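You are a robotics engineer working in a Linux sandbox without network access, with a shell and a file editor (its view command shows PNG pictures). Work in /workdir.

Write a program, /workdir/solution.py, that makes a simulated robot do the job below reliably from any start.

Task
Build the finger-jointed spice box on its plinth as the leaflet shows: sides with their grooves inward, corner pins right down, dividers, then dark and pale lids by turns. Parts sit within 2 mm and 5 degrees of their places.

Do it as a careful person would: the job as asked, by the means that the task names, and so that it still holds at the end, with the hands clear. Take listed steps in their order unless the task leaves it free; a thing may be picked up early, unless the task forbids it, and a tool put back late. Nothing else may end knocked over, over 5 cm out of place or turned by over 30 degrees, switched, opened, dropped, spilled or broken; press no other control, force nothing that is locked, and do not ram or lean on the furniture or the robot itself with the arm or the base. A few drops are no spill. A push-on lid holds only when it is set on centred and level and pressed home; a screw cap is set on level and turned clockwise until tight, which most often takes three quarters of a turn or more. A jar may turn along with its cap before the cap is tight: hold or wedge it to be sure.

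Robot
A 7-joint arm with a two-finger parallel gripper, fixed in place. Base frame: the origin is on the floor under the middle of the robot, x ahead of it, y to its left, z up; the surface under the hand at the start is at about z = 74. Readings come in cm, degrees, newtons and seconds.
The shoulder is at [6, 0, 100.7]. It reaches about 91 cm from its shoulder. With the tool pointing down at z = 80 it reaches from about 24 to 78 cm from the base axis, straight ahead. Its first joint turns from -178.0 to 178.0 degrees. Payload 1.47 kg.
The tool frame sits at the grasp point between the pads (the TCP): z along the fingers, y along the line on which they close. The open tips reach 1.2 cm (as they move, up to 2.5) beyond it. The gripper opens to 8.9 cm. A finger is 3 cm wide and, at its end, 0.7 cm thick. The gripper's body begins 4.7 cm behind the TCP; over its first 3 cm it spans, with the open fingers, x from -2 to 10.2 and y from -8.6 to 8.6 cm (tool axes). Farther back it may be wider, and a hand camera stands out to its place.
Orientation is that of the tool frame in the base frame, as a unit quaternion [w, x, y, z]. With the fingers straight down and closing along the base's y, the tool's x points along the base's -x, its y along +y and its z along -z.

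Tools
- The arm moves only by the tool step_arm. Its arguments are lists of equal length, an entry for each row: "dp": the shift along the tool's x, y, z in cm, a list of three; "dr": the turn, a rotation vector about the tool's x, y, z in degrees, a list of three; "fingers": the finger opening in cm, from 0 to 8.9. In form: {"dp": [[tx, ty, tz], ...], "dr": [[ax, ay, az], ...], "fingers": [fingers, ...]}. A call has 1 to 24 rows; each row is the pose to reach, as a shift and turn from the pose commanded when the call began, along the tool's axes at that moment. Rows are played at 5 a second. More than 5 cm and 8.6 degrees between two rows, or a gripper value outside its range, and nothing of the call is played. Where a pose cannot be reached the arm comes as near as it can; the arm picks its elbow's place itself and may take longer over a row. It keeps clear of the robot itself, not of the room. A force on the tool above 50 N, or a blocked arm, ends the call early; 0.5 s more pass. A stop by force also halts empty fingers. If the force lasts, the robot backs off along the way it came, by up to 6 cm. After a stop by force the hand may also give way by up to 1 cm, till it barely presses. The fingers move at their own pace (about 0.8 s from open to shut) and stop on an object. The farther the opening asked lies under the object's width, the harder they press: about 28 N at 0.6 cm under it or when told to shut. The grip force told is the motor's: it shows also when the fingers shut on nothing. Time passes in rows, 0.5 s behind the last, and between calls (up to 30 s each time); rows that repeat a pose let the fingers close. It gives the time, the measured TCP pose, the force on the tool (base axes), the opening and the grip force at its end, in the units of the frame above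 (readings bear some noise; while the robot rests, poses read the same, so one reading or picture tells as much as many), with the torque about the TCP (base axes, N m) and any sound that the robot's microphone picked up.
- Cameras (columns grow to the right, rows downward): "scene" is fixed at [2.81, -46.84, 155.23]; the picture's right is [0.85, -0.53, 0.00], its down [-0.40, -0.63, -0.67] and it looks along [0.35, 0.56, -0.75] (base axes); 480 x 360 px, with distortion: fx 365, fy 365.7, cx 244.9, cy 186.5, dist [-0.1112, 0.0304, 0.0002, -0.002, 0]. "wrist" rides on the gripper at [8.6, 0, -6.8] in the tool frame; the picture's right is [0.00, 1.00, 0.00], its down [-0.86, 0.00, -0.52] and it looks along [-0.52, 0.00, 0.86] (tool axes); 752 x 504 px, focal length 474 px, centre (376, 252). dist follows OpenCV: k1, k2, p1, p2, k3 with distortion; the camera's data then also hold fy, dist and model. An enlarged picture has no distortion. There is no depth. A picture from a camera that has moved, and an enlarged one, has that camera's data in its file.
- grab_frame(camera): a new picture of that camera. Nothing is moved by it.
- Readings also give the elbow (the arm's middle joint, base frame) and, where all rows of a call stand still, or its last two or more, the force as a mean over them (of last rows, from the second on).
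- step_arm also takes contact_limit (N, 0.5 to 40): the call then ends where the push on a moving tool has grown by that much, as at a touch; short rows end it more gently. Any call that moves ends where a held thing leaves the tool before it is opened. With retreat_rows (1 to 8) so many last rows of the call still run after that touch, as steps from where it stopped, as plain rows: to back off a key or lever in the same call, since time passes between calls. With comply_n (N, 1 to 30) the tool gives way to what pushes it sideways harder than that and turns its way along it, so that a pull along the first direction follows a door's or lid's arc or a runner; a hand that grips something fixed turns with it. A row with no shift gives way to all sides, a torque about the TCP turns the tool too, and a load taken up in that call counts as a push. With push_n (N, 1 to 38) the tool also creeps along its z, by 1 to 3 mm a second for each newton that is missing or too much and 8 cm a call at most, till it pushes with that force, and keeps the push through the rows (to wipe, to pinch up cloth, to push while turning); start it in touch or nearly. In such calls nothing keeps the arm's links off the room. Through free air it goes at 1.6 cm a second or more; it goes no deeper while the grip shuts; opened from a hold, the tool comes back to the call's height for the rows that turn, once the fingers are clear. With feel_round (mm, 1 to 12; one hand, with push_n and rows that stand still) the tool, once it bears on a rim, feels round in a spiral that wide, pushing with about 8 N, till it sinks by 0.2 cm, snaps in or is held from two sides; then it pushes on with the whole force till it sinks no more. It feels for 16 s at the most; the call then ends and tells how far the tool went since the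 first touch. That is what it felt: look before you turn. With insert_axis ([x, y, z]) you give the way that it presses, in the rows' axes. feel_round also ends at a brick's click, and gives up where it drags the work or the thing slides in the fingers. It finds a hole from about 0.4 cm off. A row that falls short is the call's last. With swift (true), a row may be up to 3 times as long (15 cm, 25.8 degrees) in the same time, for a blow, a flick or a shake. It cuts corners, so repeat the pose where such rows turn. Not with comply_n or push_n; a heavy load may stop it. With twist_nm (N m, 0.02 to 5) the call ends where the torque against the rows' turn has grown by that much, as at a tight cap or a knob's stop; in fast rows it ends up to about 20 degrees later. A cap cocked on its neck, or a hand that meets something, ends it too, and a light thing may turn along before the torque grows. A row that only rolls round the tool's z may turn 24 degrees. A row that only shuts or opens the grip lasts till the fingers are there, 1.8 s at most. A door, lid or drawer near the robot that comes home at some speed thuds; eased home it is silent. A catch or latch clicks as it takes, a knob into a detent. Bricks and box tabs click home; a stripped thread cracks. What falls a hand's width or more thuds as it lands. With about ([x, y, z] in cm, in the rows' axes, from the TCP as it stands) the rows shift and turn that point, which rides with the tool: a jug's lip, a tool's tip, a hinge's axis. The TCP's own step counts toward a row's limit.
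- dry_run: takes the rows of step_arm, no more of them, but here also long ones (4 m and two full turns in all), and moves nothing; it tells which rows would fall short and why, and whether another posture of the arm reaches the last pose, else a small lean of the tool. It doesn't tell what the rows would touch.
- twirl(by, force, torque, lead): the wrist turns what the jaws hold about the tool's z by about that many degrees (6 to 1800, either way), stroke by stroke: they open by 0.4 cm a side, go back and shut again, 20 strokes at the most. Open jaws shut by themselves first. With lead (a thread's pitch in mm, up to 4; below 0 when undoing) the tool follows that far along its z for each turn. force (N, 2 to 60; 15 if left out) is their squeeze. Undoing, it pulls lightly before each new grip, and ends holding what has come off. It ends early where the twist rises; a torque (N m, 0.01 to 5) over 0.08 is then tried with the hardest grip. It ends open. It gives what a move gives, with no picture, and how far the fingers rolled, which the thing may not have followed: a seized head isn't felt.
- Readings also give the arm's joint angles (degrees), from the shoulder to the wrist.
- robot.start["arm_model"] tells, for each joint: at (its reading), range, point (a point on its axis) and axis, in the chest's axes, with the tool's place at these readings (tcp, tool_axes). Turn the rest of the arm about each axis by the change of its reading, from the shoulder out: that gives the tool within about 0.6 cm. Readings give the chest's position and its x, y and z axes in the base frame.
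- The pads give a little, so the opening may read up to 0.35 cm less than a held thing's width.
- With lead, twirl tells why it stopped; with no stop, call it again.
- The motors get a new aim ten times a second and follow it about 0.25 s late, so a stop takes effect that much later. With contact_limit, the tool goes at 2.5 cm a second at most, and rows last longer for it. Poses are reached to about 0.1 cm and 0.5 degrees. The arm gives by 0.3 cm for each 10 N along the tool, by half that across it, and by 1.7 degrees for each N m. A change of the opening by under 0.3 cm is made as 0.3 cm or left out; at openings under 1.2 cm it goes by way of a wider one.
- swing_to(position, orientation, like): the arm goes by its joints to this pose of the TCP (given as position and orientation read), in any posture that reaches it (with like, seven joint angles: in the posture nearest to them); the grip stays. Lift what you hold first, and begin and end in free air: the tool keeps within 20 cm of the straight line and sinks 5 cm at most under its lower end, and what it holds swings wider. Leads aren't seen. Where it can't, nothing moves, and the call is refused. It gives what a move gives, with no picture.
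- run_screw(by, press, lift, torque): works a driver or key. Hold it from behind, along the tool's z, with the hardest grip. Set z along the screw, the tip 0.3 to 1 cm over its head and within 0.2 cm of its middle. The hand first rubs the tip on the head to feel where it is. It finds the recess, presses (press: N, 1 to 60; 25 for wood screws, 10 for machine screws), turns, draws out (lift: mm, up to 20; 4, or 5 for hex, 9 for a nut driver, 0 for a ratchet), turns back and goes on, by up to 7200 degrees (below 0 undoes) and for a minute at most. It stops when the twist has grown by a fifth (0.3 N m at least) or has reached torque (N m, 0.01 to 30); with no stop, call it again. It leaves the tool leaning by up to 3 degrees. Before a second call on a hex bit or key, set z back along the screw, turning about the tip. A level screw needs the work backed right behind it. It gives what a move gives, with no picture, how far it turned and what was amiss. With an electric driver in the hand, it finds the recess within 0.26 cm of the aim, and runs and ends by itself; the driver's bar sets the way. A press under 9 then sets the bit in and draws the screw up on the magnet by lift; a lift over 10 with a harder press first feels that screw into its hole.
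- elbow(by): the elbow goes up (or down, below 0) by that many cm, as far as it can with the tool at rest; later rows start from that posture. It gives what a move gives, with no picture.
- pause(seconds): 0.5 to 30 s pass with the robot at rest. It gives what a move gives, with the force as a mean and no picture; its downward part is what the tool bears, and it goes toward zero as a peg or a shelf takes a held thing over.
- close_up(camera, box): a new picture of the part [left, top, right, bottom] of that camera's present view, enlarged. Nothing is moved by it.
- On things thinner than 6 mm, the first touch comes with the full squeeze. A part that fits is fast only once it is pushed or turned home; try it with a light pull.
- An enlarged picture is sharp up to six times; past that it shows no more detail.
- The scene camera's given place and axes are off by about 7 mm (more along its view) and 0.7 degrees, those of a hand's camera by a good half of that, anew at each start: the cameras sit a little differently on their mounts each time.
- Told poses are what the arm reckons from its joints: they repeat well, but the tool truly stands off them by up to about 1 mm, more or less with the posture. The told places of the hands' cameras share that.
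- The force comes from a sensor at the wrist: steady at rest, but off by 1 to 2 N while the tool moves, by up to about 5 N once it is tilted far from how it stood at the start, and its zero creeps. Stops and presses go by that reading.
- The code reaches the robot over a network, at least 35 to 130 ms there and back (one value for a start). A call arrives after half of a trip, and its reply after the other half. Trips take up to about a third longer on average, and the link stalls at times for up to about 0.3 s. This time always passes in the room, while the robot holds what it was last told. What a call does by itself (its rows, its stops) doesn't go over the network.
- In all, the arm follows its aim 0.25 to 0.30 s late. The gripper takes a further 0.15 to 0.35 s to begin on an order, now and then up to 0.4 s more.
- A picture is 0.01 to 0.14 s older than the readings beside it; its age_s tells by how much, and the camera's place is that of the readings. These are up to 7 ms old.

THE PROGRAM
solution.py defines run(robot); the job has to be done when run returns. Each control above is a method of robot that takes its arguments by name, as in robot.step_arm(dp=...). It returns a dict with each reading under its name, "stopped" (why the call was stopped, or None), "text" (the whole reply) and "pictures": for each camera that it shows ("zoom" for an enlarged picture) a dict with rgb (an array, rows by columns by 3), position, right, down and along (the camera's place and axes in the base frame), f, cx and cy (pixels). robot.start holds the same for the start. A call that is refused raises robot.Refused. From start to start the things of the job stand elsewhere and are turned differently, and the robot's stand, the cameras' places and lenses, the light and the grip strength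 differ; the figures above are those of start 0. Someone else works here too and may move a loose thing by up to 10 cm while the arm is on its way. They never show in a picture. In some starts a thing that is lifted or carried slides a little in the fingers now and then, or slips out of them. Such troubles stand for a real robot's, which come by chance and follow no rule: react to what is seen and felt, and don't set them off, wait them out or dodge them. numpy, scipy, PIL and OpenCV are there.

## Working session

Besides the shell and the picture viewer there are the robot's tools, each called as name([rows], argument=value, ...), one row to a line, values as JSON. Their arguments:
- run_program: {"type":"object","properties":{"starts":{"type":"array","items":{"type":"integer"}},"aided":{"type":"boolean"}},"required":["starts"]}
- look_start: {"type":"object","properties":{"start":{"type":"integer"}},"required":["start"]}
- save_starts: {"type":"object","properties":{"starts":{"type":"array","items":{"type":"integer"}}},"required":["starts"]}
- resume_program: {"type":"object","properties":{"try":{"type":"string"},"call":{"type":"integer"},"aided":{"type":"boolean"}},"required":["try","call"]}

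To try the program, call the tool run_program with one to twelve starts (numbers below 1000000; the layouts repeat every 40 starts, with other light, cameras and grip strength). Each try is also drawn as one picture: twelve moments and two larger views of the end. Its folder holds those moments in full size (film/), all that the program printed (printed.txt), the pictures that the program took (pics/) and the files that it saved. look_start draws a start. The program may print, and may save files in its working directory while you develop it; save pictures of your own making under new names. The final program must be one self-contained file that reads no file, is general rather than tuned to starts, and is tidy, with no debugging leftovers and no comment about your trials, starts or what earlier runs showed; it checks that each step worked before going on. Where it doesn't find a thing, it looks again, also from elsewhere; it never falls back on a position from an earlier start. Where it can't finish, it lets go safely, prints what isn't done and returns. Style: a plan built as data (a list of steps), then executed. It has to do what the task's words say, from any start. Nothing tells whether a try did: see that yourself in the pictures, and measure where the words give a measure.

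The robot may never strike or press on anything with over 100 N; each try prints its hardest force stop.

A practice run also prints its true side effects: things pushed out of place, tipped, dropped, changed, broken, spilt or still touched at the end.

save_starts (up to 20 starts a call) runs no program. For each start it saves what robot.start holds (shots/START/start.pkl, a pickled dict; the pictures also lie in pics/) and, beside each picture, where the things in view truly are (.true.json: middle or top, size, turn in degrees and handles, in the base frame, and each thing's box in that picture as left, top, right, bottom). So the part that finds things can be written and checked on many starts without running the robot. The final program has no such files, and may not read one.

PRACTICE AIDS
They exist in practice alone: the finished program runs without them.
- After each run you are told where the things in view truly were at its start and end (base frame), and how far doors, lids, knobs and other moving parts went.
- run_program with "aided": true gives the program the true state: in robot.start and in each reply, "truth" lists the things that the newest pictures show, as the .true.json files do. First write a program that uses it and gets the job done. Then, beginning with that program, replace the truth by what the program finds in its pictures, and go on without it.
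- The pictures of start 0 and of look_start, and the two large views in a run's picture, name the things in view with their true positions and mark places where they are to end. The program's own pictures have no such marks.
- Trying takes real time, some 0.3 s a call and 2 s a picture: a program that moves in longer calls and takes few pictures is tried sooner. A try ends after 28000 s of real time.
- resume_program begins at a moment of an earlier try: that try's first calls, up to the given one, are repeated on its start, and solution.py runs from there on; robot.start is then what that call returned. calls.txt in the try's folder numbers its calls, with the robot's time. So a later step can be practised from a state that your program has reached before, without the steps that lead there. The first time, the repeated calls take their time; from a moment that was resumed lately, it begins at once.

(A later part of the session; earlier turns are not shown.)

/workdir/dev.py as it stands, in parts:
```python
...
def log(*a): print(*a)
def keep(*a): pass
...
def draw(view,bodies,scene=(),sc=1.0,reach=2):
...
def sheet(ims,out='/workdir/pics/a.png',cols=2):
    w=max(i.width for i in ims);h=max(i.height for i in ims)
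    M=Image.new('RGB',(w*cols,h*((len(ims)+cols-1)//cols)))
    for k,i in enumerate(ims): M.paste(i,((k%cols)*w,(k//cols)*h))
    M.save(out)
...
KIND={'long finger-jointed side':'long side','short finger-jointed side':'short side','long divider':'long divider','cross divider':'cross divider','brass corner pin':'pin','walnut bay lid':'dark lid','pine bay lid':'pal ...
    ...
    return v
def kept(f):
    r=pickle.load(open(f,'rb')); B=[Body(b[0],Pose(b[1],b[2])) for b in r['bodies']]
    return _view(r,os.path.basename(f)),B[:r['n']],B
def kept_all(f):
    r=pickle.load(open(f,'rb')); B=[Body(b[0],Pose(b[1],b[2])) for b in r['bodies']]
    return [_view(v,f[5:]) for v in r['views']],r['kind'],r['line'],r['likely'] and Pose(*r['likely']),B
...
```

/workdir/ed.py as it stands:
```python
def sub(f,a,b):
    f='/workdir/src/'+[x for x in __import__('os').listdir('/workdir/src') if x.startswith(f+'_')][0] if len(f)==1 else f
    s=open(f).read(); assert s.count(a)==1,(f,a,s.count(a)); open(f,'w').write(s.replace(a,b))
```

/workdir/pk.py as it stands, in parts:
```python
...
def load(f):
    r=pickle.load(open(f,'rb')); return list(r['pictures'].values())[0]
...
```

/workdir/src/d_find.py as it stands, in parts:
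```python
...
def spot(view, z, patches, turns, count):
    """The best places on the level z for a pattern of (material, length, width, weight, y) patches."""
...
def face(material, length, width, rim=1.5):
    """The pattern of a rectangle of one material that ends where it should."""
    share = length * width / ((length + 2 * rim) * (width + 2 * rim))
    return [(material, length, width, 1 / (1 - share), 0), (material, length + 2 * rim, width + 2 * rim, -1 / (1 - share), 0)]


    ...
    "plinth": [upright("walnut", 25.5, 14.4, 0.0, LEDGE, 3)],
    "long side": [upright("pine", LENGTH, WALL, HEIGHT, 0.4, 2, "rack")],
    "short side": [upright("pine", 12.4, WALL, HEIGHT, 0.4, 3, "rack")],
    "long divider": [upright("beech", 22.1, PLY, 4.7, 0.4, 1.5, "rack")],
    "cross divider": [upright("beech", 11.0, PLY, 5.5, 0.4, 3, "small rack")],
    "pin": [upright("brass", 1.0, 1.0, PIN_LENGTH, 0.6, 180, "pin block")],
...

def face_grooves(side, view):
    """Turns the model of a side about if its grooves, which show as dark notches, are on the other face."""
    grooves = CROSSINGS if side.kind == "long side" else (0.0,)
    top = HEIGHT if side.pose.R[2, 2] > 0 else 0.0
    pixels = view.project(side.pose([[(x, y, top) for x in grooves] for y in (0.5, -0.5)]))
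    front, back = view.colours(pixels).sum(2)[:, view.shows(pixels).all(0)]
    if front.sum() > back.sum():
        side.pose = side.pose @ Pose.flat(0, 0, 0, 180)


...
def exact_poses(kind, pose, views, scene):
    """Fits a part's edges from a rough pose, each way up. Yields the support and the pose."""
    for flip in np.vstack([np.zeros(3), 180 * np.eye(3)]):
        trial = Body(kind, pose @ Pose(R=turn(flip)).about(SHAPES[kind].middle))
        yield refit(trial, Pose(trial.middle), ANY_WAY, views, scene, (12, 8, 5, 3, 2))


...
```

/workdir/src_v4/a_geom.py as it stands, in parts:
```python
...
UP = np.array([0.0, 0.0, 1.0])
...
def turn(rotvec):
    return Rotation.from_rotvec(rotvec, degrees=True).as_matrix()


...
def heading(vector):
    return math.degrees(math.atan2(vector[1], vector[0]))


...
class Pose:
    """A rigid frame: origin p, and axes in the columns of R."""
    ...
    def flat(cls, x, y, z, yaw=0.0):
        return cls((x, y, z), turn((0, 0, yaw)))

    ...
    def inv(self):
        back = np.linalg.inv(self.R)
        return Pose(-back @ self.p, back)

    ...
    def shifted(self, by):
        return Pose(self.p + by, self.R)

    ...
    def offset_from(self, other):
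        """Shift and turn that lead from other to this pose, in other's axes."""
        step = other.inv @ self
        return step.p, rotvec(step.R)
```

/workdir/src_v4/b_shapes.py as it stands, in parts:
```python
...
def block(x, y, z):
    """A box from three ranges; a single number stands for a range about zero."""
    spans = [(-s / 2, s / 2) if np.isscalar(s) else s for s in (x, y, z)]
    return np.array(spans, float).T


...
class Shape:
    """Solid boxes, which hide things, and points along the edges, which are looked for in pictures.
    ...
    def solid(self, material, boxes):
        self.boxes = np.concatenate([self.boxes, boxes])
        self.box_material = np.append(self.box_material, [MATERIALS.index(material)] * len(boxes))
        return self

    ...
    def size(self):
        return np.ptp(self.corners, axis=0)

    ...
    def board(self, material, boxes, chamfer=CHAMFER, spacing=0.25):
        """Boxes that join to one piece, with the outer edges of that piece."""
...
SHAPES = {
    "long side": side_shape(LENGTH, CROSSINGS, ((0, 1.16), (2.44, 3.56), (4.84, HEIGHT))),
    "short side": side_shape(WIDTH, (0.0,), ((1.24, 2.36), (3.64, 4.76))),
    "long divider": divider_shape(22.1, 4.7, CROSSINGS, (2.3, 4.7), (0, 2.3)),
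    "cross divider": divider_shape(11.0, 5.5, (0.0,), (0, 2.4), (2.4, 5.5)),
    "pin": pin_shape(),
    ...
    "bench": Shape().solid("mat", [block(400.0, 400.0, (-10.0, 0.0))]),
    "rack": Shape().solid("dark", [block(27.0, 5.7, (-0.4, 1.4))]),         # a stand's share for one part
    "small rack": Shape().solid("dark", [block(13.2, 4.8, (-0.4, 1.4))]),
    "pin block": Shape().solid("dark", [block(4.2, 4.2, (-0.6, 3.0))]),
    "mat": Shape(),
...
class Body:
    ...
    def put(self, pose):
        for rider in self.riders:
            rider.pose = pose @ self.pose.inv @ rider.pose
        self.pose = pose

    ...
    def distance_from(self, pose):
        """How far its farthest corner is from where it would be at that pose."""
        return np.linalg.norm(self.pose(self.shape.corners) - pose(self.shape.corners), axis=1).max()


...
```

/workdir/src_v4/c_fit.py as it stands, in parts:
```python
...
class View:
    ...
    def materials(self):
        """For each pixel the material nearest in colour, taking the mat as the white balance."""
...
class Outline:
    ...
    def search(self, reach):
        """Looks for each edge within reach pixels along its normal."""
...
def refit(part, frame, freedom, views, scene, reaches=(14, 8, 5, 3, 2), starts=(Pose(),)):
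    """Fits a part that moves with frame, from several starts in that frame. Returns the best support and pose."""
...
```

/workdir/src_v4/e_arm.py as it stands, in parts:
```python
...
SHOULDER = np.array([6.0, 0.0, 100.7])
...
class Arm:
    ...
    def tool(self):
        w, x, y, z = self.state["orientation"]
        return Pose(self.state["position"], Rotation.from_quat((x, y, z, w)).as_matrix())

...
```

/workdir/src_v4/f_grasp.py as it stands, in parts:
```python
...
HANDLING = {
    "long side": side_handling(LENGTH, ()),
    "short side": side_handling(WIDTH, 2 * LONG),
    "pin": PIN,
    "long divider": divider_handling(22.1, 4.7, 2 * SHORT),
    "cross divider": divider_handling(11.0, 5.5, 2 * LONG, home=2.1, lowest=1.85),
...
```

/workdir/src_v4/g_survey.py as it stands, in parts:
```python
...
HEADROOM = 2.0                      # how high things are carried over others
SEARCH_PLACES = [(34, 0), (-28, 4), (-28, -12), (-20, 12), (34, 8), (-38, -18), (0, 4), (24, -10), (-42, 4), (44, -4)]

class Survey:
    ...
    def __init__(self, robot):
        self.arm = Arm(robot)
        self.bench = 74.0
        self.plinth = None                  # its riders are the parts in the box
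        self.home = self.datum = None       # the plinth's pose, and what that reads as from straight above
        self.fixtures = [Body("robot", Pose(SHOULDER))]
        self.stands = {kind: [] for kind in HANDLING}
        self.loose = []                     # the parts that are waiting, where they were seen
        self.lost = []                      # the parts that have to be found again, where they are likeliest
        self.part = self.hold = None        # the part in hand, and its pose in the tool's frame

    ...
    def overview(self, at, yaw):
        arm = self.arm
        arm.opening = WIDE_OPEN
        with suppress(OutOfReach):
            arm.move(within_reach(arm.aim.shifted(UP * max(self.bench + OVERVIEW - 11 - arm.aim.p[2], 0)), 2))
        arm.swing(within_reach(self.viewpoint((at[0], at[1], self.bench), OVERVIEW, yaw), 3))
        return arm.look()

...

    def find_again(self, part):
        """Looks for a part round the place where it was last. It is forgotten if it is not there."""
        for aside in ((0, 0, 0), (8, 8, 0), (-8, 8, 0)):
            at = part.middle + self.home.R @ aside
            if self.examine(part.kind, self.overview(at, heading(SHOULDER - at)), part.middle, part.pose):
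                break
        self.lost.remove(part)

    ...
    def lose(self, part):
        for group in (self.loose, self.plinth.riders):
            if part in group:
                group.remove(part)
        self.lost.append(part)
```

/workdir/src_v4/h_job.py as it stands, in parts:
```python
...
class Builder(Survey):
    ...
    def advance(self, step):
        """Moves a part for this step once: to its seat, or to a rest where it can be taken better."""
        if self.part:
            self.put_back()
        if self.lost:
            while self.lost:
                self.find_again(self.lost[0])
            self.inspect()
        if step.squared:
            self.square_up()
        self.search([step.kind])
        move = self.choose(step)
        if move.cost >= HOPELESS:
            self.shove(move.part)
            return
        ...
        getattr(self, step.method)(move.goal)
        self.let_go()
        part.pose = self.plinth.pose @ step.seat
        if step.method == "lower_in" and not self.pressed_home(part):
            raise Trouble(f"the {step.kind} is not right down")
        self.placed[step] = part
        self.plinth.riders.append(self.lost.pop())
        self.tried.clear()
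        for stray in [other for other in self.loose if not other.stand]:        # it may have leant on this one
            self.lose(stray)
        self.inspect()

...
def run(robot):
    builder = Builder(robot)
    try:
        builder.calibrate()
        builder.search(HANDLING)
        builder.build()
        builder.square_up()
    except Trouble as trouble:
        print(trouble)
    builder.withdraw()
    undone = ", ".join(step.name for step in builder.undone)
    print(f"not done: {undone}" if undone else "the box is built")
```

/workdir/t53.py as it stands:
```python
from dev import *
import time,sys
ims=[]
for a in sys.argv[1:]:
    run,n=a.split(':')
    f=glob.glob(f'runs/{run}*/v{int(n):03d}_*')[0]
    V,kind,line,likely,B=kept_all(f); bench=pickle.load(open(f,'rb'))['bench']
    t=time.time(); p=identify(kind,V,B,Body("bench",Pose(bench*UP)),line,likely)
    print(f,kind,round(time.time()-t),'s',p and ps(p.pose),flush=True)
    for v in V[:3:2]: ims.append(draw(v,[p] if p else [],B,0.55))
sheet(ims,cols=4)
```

View /workdir/pics/a.png

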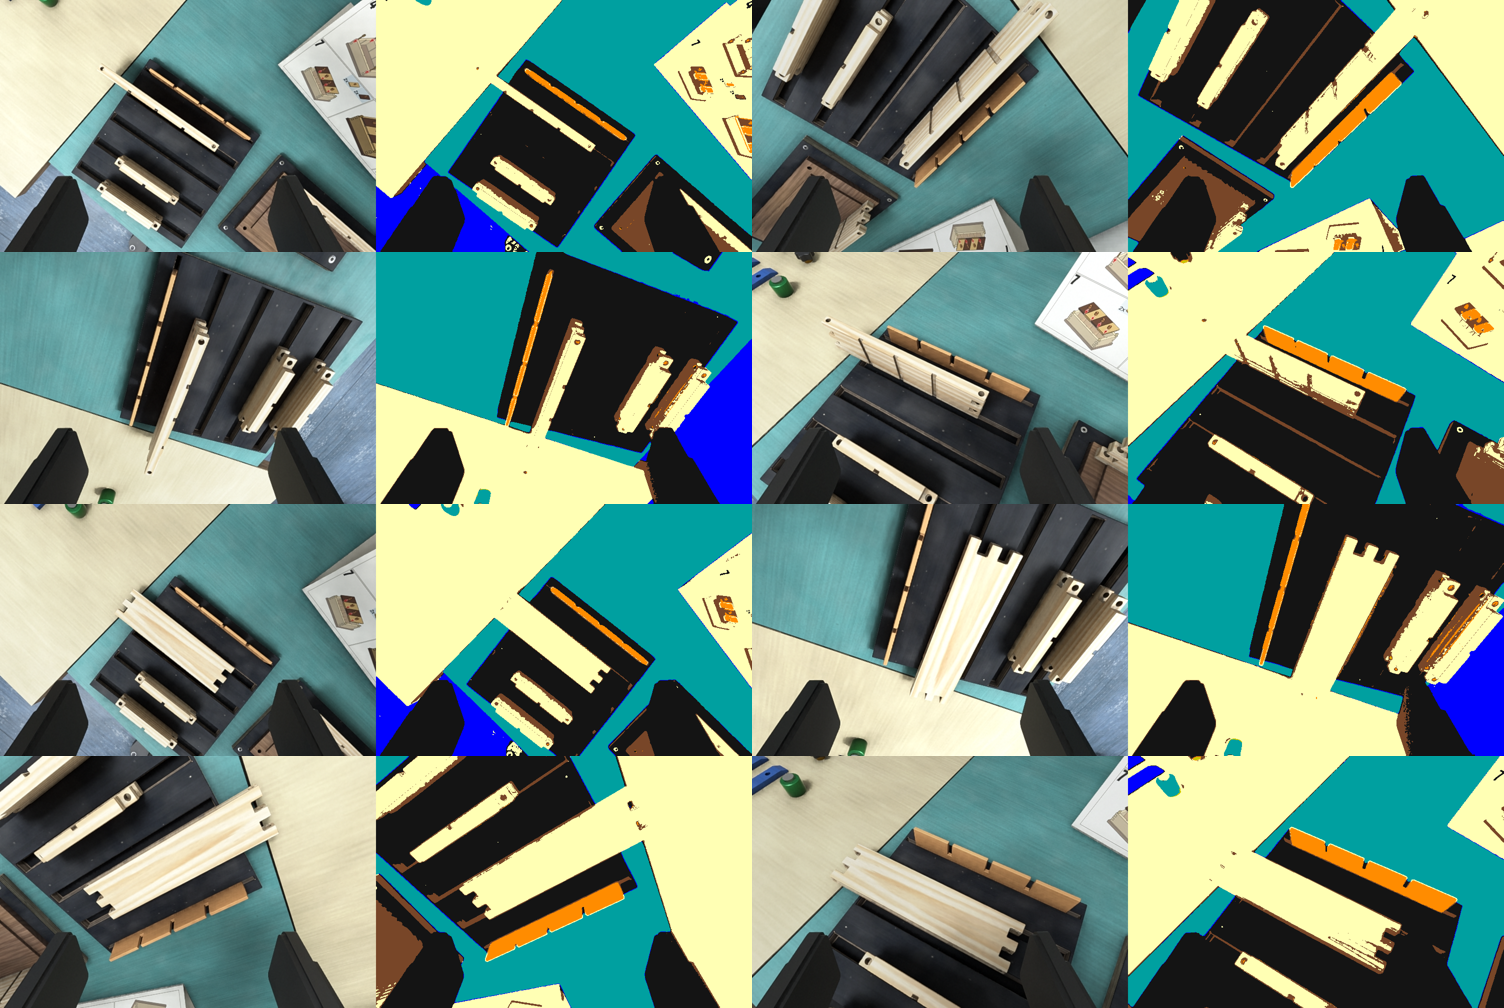

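```bash
cd /workdir && export OMP_NUM_THREADS=1 && python3 - <<'EOF'
from ed import sub
sub('d','''        broad = ndimage.distance_transform_edt((view.materials == material)[1::self.COARSE, 1::self.COARSE] | np.isfinite(depth)) > self.BROAD
        if broad.any():
            unclear |= ndimage.distance_transform_edt(~broad) < self.BROAD
''','''        broad = ndimage.distance_transform_edt(view.materials[1::self.COARSE, 1::self.COARSE] == material) > self.BROAD
        if broad.any():
            unclear |= ndimage.distance_transform_edt(~broad) < self.BROAD
''')
sub('d','''    COARSE = 4
''','''    COARSE, BROAD = 4, 22           # pixels to a cell; cells from the middle to the rim of a patch too broad for a part
''')
sub('d','''    log("  identify", [''','''    support, pose = max(results, key=merit)
    if support < SURE:
        results += [result for slide in slides(kind) for result in exact_poses(kind, pose @ slide, views, scene)]
    log("  identify", [''')
sub('d','''def levelled(pose, point):''','''def slides(kind):
    """Shifts along a part. Its long edges fit as well after one, so that a fit does not find them by itself."""
    return [Pose(far * np.eye(3)[SHAPES[kind].size.argmax()]) for far in (0.6, -0.6, 1.2, -1.2, 1.8, -1.8)]


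def levelled(pose, point):''')
sub('d','''PROOF = {"pin": 0.35} ''','''SURE = 0.8                      # the share of its edges that leaves no doubt about a thing
PROOF = {"pin": 0.35} ''')
EOF
(python3 t53.py 035_start69:44 035_start69:47 035_start69:144 035_start72:42  035_start72:51 035_start72:50 035_start72:64 035_start67:74 | cut -c1-250)
```

```text
  identify [(0.88, 0.3), (0.26, 0.17), (0.88, 0.3), (0.89, 0.3), (0.5, 0.23)]
  level 0.8850913883728906 0.8857759187816558 0.04311752295974423
runs/035_start69/v044_examine.pk long side 18 s [ 6.296 68.218 75.728] [  0.     -0.    141.062]
  identify [(0.88, 0.32), (0.34, 0.19), (0.23, 0.23), (0.2, 0.07), (0.5, 0.26)]
  level 0.8786147996698235 0.8796130836304967 0.16470284003247498
runs/035_start69/v047_examine.pk long side 19 s [ 6.297 68.217 75.714] [  0.      0.    141.054]
  identify [(0.86, 0.54), (0.86, 0.54), (0.86, 0.54), (0.86, 0.54), (0.26, -0.03)]
  level 0.8575533154536206 0.8561955817719178 0.39136147786488956
runs/035_start69/v144_examine.pk long side 19 s [ 6.42  68.048 76.469] [ -37.015 -104.797  104.797]
  identify [(0.29, 0.11), (0.64, 0.15), (0.58, 0.25), (0.67, 0.19), (0.74, 0.17), (0.58, 0.22), (0.92, 0.27), (0.68, 0.11), (0.92, 0.27), (0.65, 0.14), (0.67, 0.18)]
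  level 0.9246241787572693 0.9267124614564424 0.08907634497545039
runs/035_start72/v042_examine.pk long side 32 s [45.919 16.45  76.169] [  0.     0.   -89.75]
  identify [(0.54, 0.13), (0.55, 0.21), (0.28, 0.05), (0.55, 0.18), (0.6, 0.25), (0.55, 0.2), (0.97, 0.24), (0.52, 0.19), (0.97, 0.24), (0.51, 0.19), (0.61, 0.2)]
  level 0.9734305975467816 0.9677693164135107 0.12431085835077564
runs/035_start72/v051_examine.pk long side 32 s [45.879 16.158 76.166] [  0.      0.    -89.995]
  identify [(0.47, 0.3), (0.46, 0.3), (0.4, 0.27), (0.39, 0.26), (0.74, 0.29), (0.74, 0.3), (0.81, 0.19), (0.57, 0.19), (0.53, 0.22), (0.48, 0.29), (0.52, 0.24)]
  level 0.740164524883857 0.7362824145534631 0.021449795389100433
runs/035_start72/v050_examine.pk short side 23 s [51.864 27.384 76.238] [  0.     0.   174.63]
  identify [(0.35, 0.19), (0.52, 0.22), (0.35, 0.17), (0.56, 0.13), (0.61, 0.25), (0.57, 0.21), (0.96, 0.25), (0.52, 0.2), (0.96, 0.25), (0.5, 0.19), (0.59, 0.21)]
  level 0.963212166105622 0.9588287290572326 0.16006937012040318
runs/035_start72/v064_examine.pk long side 24 s [45.875 16.165 76.196] [  0.      0.    -90.019]
  identify [(0.57, 0.47), (0.58, 0.47), (0.57, 0.47), (0.58, 0.47), (0.1, -0.07), (0.53, 0.48), (0.58, 0.47), (0.37, 0.33), (0.41, 0.41), (0.38, 0.31), (0.35, 0.32)]
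runs/035_start67/v074_examine.pk cross divider 17 s None
```

View /workdir/pics/a.png

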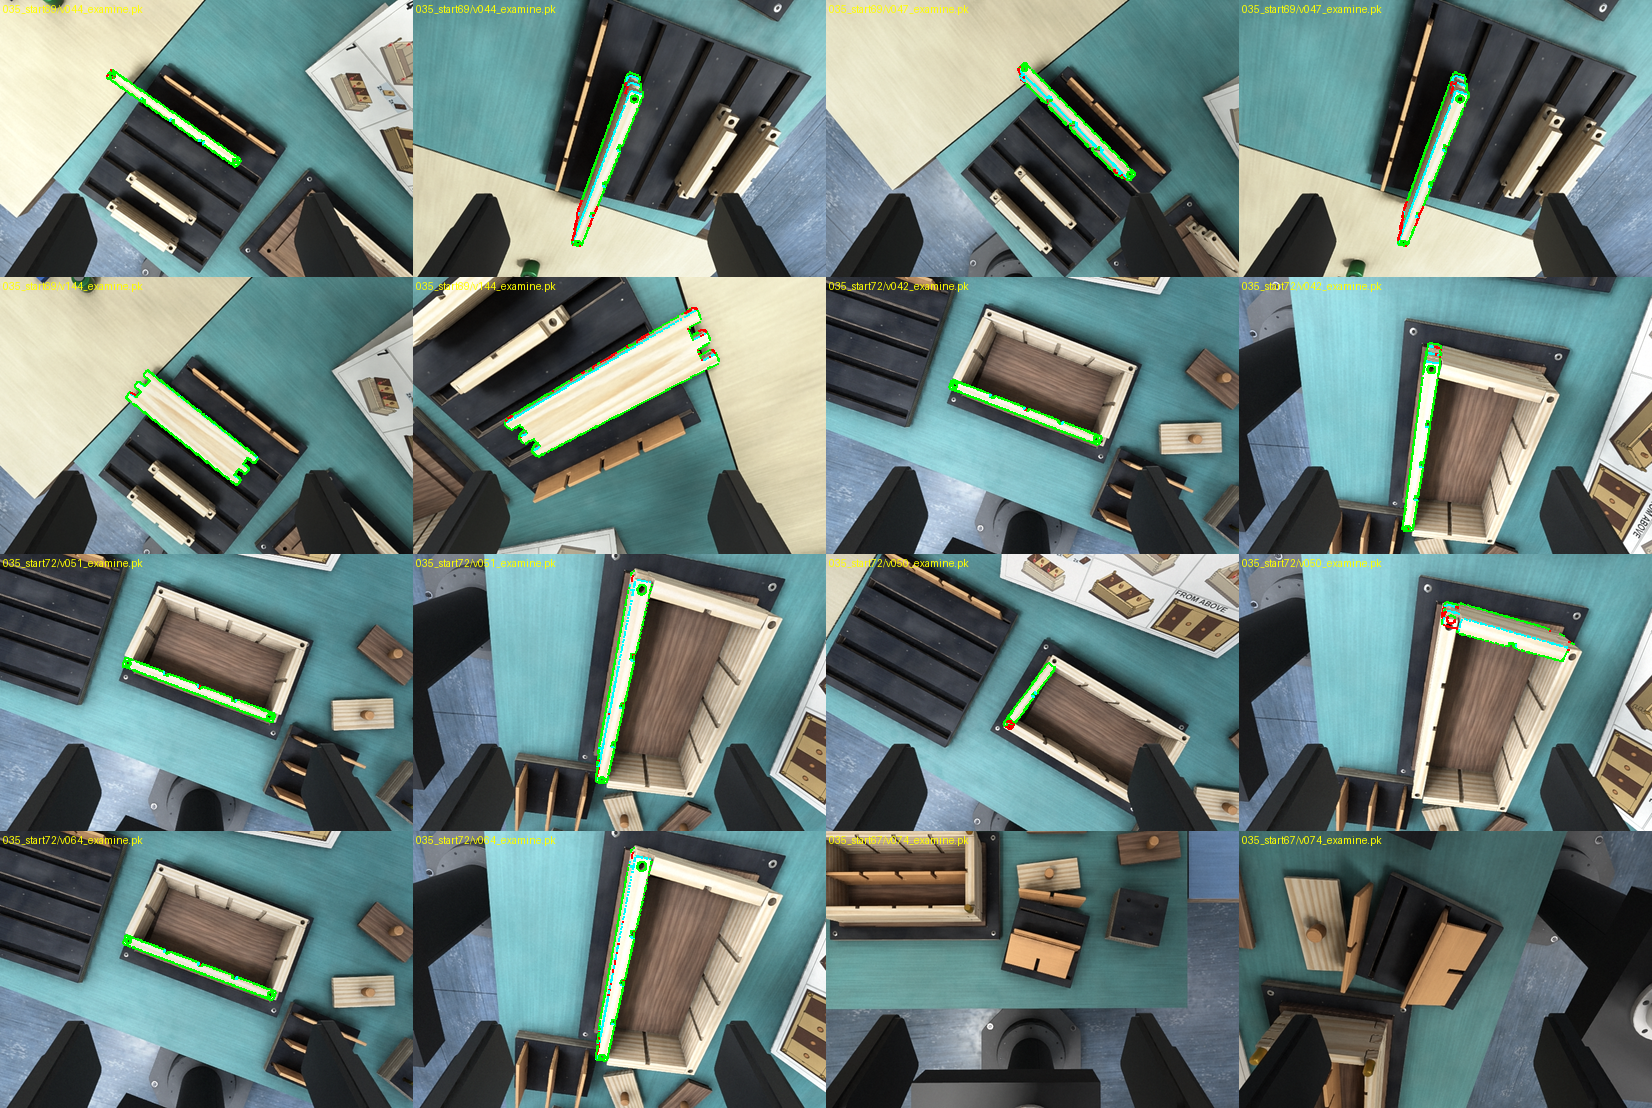

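```bash
cd /workdir && export OMP_NUM_THREADS=1 && cat > t52.py <<'EOF'
from dev import *
import time
ims=[]
for run,ns in (('035_start69',(35,37,40,43)),):
  for n in ns:
    f=glob.glob(f'runs/{run}/v{n:03d}_*')[0]
    v,b,B=kept(f); part=b[0]
    pads = Pose(v.tool((0,0,1.5)), part.pose.R)
    out=[]; t=time.time()
    for x in np.arange(-7,7.1,0.35):
      for z in (-0.5,0):
        for a in (-5,0,5):
          s,p=refit(part,pads,(0.2,0.05,0.2,0.1,2,0.1),[v],B,(8,4,2),[Pose((x,0,z),turn((0,a,0)))])
          d=(p@part.pose.inv@pads).offset_from(pads); out.append((round(float(s),2),str(d[0].round(1)),str(d[1].round(0))))
    print(f,(time.time()-t)/len(out)); print(*sorted(set(out))[::-1][:9],sep='\n')
    ims.append(draw(v,[],B,0.85))
sheet(ims)
EOF
python3 t52.py; ls runs/035_start69/film | head -20
```

```text
runs/035_start69/v035_hold.pk 0.02589909526390758
(0.89, '[4.9 0.  0.1]', '[-0. -6.  0.]')
(0.89, '[-0.6 -0.  -0.4]', '[-0. -7.  0.]')
(0.85, '[-0.6 -0.  -0.4]', '[ 0. -5.  0.]')
(0.84, '[-0.6 -0.  -0.4]', '[-0. -6.  0.]')
(0.81, '[4.9 0.  0. ]', '[ 0. -4.  0.]')
(0.78, '[ 4.2  0.  -0.1]', '[-0. -7.  0.]')
(0.77, '[4.9 0.  0.1]', '[-0. -8.  0.]')
(0.76, '[-1.3 -0.  -0.7]', '[-0. -7.  0.]')
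(0.76, '[ 4.9 -0.  -0.3]', '[ 0. -1.  0.]')
runs/035_start69/v037_hold.pk 0.027060650228484858
(0.87, '[-0.6  0.  -0.4]', '[ -0. -10.   0.]')
(0.86, '[4.9 0.  0.5]', '[-0. -9.  0.]')
(0.78, '[4.9 0.  0.2]', '[-0. -6.  0.]')
(0.76, '[4.9 0.  0.2]', '[-0. -7.  0.]')
(0.75, '[-0.7  0.   0. ]', '[ 0. -3.  0.]')
(0.75, '[-0.5  0.  -0.1]', '[-0. -7.  0.]')
(0.72, '[-1.2  0.  -0.4]', '[-0. -9.  0.]')
(0.72, '[-1.1 -0.  -0.4]', '[-0. -9.  0.]')
(0.71, '[-0.5  0.  -0.3]', '[-0. -6.  0.]')
runs/035_start69/v040_hold.pk 0.026750081922949816
(0.8, '[4.9 0.  0.4]', '[-0. -9.  0.]')
(0.8, '[-0.6  0.  -0.4]', '[-0. -9.  0.]')
(0.79, '[4.9 0.  0.2]', '[-0. -6.  0.]')
(0.75, '[-0.5  0.  -0.3]', '[-0. -9.  0.]')
(0.73, '[4.8 0.  0.1]', '[-0. -7.  0.]')
(0.73, '[-0.7  0.   0.1]', '[ 0. -3.  0.]')
(0.7, '[-0.6 -0.  -0.3]', '[ 0.  4. -0.]')
(0.69, '[5.  0.  0.2]', '[ 0. -3.  0.]')
(0.69, '[-0.5  0.  -0.2]', '[ 0. -5.  0.]')
runs/035_start69/v043_hold.pk 0.026329231456043274
(0.89, '[4.9 0.  0.5]', '[-0. -9.  0.]')
(0.89, '[4.9 0.  0.4]', '[-0. -9.  0.]')
(0.88, '[4.9 0.  0.4]', '[ 0. -8.  0.]')
(0.86, '[4.9 0.  0.4]', '[ 0. -8.  0.]')
(0.86, '[-0.6  0.  -0.4]', '[-0. -9.  0.]')
(0.73, '[-0.5  0.  -0.3]', '[-0. -9.  0.]')
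(0.72, '[-0.5  0.  -0.3]', '[ 0. -8.  0.]')
(0.7, '[4.8 0.  0.3]', '[ 0. -2.  0.]')
(0.69, '[4.8 0.  0.3]', '[0. 0. 0.]')
00_0s.png
01_84s.png
02_193s.png
03_452s.png
04_899s.png
05_1262s.png
06_1963s.png
07_2698s.png
08_3492s.png
09_4090s.png
10_4773s.png
11_5351s.png
```

View /workdir/pics/a.png

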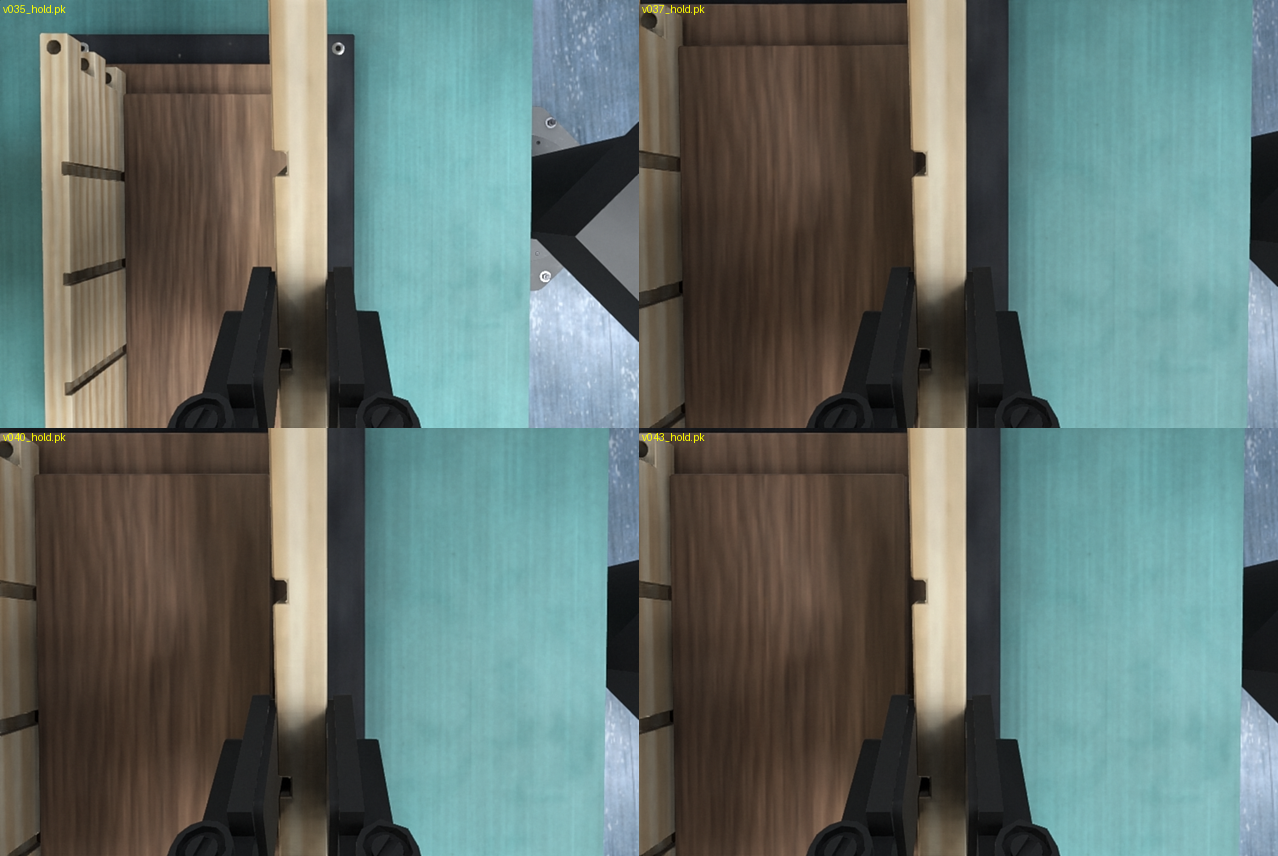

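```bash
cd /workdir && export OMP_NUM_THREADS=1 && python3 - <<'EOF'
from dev import *
import collections
R=collections.defaultdict(list)
for d in sorted(glob.glob('shots/*'),key=lambda s:int(s.split('/')[1])):
    T={}
    for f in glob.glob(d+'/pics/*.true.json')+glob.glob(d+'/*.true.json'):
        j=json.load(open(f)); j=j if isinstance(j,list) else j.get('things',j)
        for t in j: T[(t['name'],tuple(t.get('centre',())))]=t
    T=list(T.values())
    for r in T:
        if 'board' in r['name'] or 'block' in r['name']:
            if not R[r['name']]: print(r)
            P=Pose.flat(*r['centre'],r['yaw'])
            rel=sorted([(round(float(P.inv(t['centre'])[1]),1),round(float(P.inv(t['centre'])[0]),1),t['name'][:7]) for t in T if t['name'] in KIND and 'lid' not in t['name'] and (np.abs(P.inv(t['centre'])[:2])<np.array(r['size'][:2])/2).all()])
            R[r['name']].append((r['size'],rel))
for k,v in R.items():
    print(k,len(v)); print(*v[:8],sep='\n')
EOF
```

```text
{'name': 'small slotted board', 'centre': [30.6, -8.1, 74.9], 'size': [12.8, 13.2, 1.8], 'yaw': -106.0, 'tilt': 0, 'foot_top_z': [74.0, 75.8], 'box': [284, 145, 334, 185]}
{'name': 'slotted board', 'centre': [44.0, 47.4, 74.9], 'size': [26.2, 27.0, 1.8], 'yaw': -97.0, 'tilt': 0, 'foot_top_z': [74.0, 75.8], 'box': [130, 229, 262, 338]}
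{'name': 'drilled pin block', 'centre': [31.3, -14.9, 75.8], 'size': [8.4, 8.4, 3.6], 'yaw': -87.0, 'tilt': 0, 'foot_top_z': [74.0, 77.6], 'box': [317, 124, 346, 151]}
small slotted board 6
([12.8, 13.2, 1.8], [(-4.8, 0.0, 'cross d'), (0.0, 0.0, 'cross d'), (4.8, -0.0, 'cross d')])
([12.8, 13.2, 1.8], [(-4.7, -0.0, 'cross d'), (0.0, 0.0, 'cross d'), (4.8, -0.0, 'cross d')])
([12.8, 13.2, 1.8], [(-4.8, -0.1, 'cross d'), (0.0, 0.0, 'cross d'), (4.8, -0.1, 'cross d')])
([12.8, 13.2, 1.8], [(-4.8, -0.0, 'cross d'), (0.0, 0.0, 'cross d'), (4.8, 0.1, 'cross d')])
([12.8, 13.2, 1.8], [(-4.8, -0.0, 'cross d'), (0.0, 0.0, 'cross d'), (4.8, 0.0, 'cross d')])
([12.8, 13.2, 1.8], [(-4.8, -0.0, 'cross d'), (0.0, 0.0, 'cross d'), (4.8, 0.0, 'cross d')])
slotted board 3
([26.2, 27.0, 1.8], [(-11.2, -0.0, 'short f'), (-5.5, -0.0, 'short f'), (0.2, -0.0, 'long fi'), (5.9, -0.0, 'long fi'), (11.4, 0.0, 'long di')])
([26.2, 27.0, 1.8], [(-11.2, 0.0, 'short f'), (-5.5, 0.0, 'short f'), (0.2, 0.0, 'long fi'), (5.9, 0.0, 'long fi'), (11.4, -0.1, 'long di')])
([26.2, 27.0, 1.8], [(-11.2, 0.1, 'short f'), (-5.5, 0.1, 'short f'), (0.2, -0.0, 'long fi'), (5.9, -0.0, 'long fi'), (11.3, 0.0, 'long di')])
drilled pin block 1
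([8.4, 8.4, 3.6], [(2.4, -2.4, 'brass c'), (2.4, 2.4, 'brass c')])
```

```bash
cd /workdir && export OMP_NUM_THREADS=1 && python3 - <<'EOF'
from ed import sub
sub('b','''    "rack": Shape().solid("dark", [block(27.0, 5.7, (-0.4, 1.4))]),         # a stand's share for one part
    "small rack": Shape().solid("dark", [block(13.2, 4.8, (-0.4, 1.4))]),
''','''    "rack": Shape().board("dark", [block(26.2, 27.0, (-0.4, 1.4))], 0.0, 0.5),
    "small rack": Shape().board("dark", [block(12.8, 13.2, (-0.4, 1.4))], 0.0, 0.5),
    "slot": Shape().solid("dark", [block(27.0, 5.7, (-0.4, 1.4))]),         # a stand is the share of a rack for one part
    "small slot": Shape().solid("dark", [block(13.2, 4.8, (-0.4, 1.4))]),
''')
s=open('src/d_find.py').read()
s=s.replace(', "rack")]',', "slot")]').replace(', "small rack")]',', "small slot")]')
open('src/d_find.py','w').write(s)
sub('d','''def face_grooves(side, view):''','''def rack_pose(rack, view, scene):
    """Where a view shows a rack that may have slid; where it was, if the view does not tell."""
    length, width, _ = rack.shape.size
    hints = spot(view, rack.pose.p[2] + 1.4, face("dark", length, width), rack.pose.yaw + np.arange(-39, 40, 3), 3)
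    starts = [Pose()] + [rack.pose.inv @ hint.shifted(-1.4 * UP) for hint in hints]
    support, pose = refit(rack, rack.pose, (1, 1, 0, 0, 0, 4), [view], scene, starts=starts)
    log("  rack", rack.kind, round(support, 2), *pose.offset_from(rack.pose))  #D
    return pose if support > 0.6 else rack.pose


def face_grooves(side, view):''')
sub('g','''        self.loose = []                     # the parts''','''        self.racks = {}                     # the rack that each kind of stand is a share of
        self.loose = []                     # the parts''')
sub('g','''    def find_again(self, part):''','''    def measured(self, rack):
        view = self.overview(rack.pose.p, heading(SHOULDER - rack.pose.p))
        keep(view, "rack", [rack], [body for body in self.scene if body.kind not in RACKS])  #D
        return rack_pose(rack, view, [body for body in self.scene if body.kind not in RACKS])

    def find_racks(self):
        for share, kind in RACKS.items():
            slots = [body.pose for body in self.scene if body.kind == share]
            if slots:
                middle = Pose(np.mean([slot.p for slot in slots], 0), slots[0].R)
                self.racks[share] = Body(kind, self.measured(Body(kind, middle)))

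    def follow_racks(self):
        """A rack slides at a touch. What stands in it goes along; what lay about is then looked for anew."""
        for share, rack in self.racks.items():
            pose, slots = self.measured(rack), [body for body in self.scene if body.kind == share]
            if rack.distance_from(pose) > 0.25:
                rack.riders = slots + [part for part in self.loose + self.lost if part.stand in slots]
                rack.put(pose)
                self.lose_strays()

    def find_again(self, part):''')
sub('g','''        self.lost.append(part)''','''        self.lost.append(part)

    def lose_strays(self):
        for stray in [part for part in self.loose if not part.stand]:
            self.lose(stray)''')
sub('g','''SEARCH_PLACES =''','''RACKS = {"slot": "rack", "small slot": "small rack"}
SEARCH_PLACES =''')
sub('h','''        for stray in [other for other in self.loose if not other.stand]:        # it may have leant on this one
            self.lose(stray)
''','''        self.lose_strays()                      # they may have leant on this one
''')
sub('h','''        if self.lost:
            while self.lost:''','''        if self.lost:
            self.follow_racks()
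            while self.lost:''')
sub('h','''        builder.search(HANDLING)
''','''        builder.search(HANDLING)
        builder.find_racks()
''')
s=open('dev.py').read()
s=s.replace("B=[Body(b[0],Pose(b[1],b[2])) for b in r['bodies']]","B=[Body(_k(b[0],f),Pose(b[1],b[2])) for b in r['bodies']]")
s=s.replace("def kept(f):","def _k(k,f): return {'rack':'slot','small rack':'small slot'}.get(k,k) if int(f.split('runs/')[1][:3])<=35 else k\ndef kept(f):")
open('dev.py','w').write(s)
EOF
grep -n '"rack"\|small rack\|racks' src/*.py | cut -c1-170
cat > t54.py <<'EOF'
from dev import *
ims=[]
for a in sys.argv[1:]:
    run,n=a.split(':')
    f=glob.glob(f'runs/{run}*/v{int(n):03d}_*')[0]
    V,kind,line,likely,B=kept_all(f); v=V[0]
    share='small slot' if kind=='cross divider' else 'slot'
    slots=[b.pose for b in B if b.kind==share]
    rack=Body(RACKS[share],Pose(np.mean([s.p for s in slots],0),slots[0].R)); rest=[b for b in B if b.kind not in RACKS]
    print(a,end=' '); rack.pose=rack_pose(rack,v,rest); ims.append(draw(v,[rack],rest,0.55))
sheet(ims,cols=4)
EOF
python3 t54.py 035_start67:{63,68,70,74,78,81,86,106,111} 035_start69:{15,17,19,24,44,144} 035_start72:{28,33} 2>&1 | tail -20
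```

```text
src/b_shapes.py:192:    "rack": Shape().board("dark", [block(26.2, 27.0, (-0.4, 1.4))], 0.0, 0.5),
src/b_shapes.py:193:    "small rack": Shape().board("dark", [block(12.8, 13.2, (-0.4, 1.4))], 0.0, 0.5),
src/g_survey.py:33:RACKS = {"slot": "rack", "small slot": "small rack"}
src/g_survey.py:47:        self.racks = {}                     # the rack that each kind of stand is a share of
src/g_survey.py:205:        keep(view, "rack", [rack], [body for body in self.scene if body.kind not in RACKS])  #D
src/g_survey.py:208:    def find_racks(self):
src/g_survey.py:213:                self.racks[share] = Body(kind, self.measured(Body(kind, middle)))
src/g_survey.py:215:    def follow_racks(self):
src/g_survey.py:217:        for share, rack in self.racks.items():
src/h_job.py:40:        racks = sorted(self.stands["long side"] + self.stands["short side"], key=lambda stand: math.dist(stand.pose.p, SHOULDER))[1:3]
src/h_job.py:42:            poses += [pose for rack in racks for pose in on_end(kind, rack)]
src/h_job.py:45:            poses += [pose for rack in racks for pose in laid_flat(kind, rack) if self.room_for(part, pose) > 0]
src/h_job.py:379:            self.follow_racks()
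src/h_job.py:464:        builder.find_racks()
035_start67:63   rack small rack 1.0 [-0.053 -0.004 -0.   ] [ 0.    -0.     0.228]
035_start67:68   rack small rack 0.78 [-0.071  0.039 -0.   ] [-0.     0.    -0.042]
035_start67:70   rack small rack 0.49 [1.055 0.242 0.   ] [-0.     0.    -6.164]
035_start67:74   rack small rack 0.43 [30.083 23.016 -0.034] [ -0.066   0.007 -17.554]
Traceback (most recent call last):
  File "/workdir/t54.py", line 6, in <module>
    V,kind,line,likely,B=kept_all(f); v=V[0]
                         ~~~~~~~~^^^
  File "/workdir/dev.py", line 48, in kept_all
    return [_view(v,f[5:]) for v in r['views']],r['kind'],r['line'],r['likely'] and Pose(*r['likely']),B
                                    ~^^^^^^^^^
KeyError: 'views'
```

```bash
cd /workdir && export OMP_NUM_THREADS=1 && sed -i 's/rack.pose=rack_pose(rack,v,rest)/old=rack.pose; rack.pose=rack_pose(rack,v,rest)/' t54.py && python3 t54.py 035_start67:{63,68,70,74,77,81,86,106,111} 035_start69:{15,17,19,24,44,144} 035_start72:{33,} 2>&1 | tail -20
```

```text
035_start67:68   rack small rack 0.78 [-0.071  0.039 -0.   ] [-0.     0.    -0.042]
035_start67:70   rack small rack 0.49 [1.055 0.242 0.   ] [-0.     0.    -6.164]
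035_start67:74   rack small rack 0.43 [30.083 23.016 -0.034] [ -0.066   0.007 -17.554]
035_start67:77   rack small rack 0.48 [-17.005  19.823  -0.017] [-0.059  0.029 22.664]
035_start67:81   rack small rack 0.95 [ 1.574  0.088 -0.001] [ -0.065   0.009 -13.309]
035_start67:86   rack small rack 0.94 [ 1.557  0.071 -0.001] [ -0.065   0.009 -13.32 ]
035_start67:106   rack small rack 0.87 [ 1.563  0.083 -0.001] [ -0.065   0.009 -13.25 ]
035_start67:111   rack small rack 0.5 [30.405 16.706 -0.027] [ -0.066   0.006 -18.846]
035_start69:15   rack rack 0.9 [-0.07   8.637 -0.012] [-0.083  0.265  0.079]
035_start69:17   rack rack 0.79 [-0.013 -0.6   -0.   ] [ 0.    -0.     0.249]
035_start69:19   rack rack 0.8 [-0.026 -0.613 -0.   ] [ 0.    -0.     0.135]
035_start69:24   rack rack 0.97 [-0.112  0.194 -0.   ] [-0.     0.     0.104]
035_start69:44   rack rack 0.79 [-0.032 -0.46   0.001] [-0.082  0.265  0.303]
035_start69:144   rack rack 0.76 [-0.847  0.526 -0.   ] [-0.    -0.     0.232]
035_start72:33   rack rack 1.0 [ 0.023  0.118 -0.   ] [-0.     0.     0.079]
Traceback (most recent call last):
  File "/workdir/t54.py", line 5, in <module>
    f=glob.glob(f'runs/{run}*/v{int(n):03d}_*')[0]
                                ~~~^^^
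ValueError: invalid literal for int() with base 10: ''
```

```bash
cd /workdir && export OMP_NUM_THREADS=1 && sed -i 's/rest,0.55/rest,0.75/; s/cols=4/cols=3/' t54.py && sed -i 's/Pose(np.mean(\[s.p for s in slots\],0),slots\[0\].R)/Pose.flat(*np.mean([s.p for s in slots],0),slots[0].yaw)/' t54.py && python3 t54.py 035_start67:{70,74,111} 035_start69:{15,17,19,24,44,144} 2>&1 | tail -20
```

```text
035_start67:70   rack small rack 0.49 [1.056 0.241 0.   ] [-0.     0.    -6.165]
035_start67:74   rack small rack 0.43 [30.083 23.016 -0.   ] [  0.     -0.    -17.554]
035_start67:111   rack small rack 0.5 [30.405 16.707  0.   ] [ -0.      0.    -18.846]
035_start69:15   rack rack 0.9 [-0.07   8.637 -0.   ] [0.    0.    0.079]
035_start69:17   rack rack 0.79 [-0.015 -0.599 -0.   ] [ 0.    -0.     0.241]
035_start69:19   rack rack 0.8 [-0.027 -0.61  -0.   ] [ 0.    -0.     0.124]
035_start69:24   rack rack 0.97 [-0.088  0.198 -0.   ] [-0.     0.     0.047]
035_start69:44   rack rack 0.79 [-0.032 -0.464 -0.   ] [-0.     0.     0.312]
035_start69:144   rack rack 0.73 [-0.829  0.53  -0.   ] [-0.    -0.     0.308]
```

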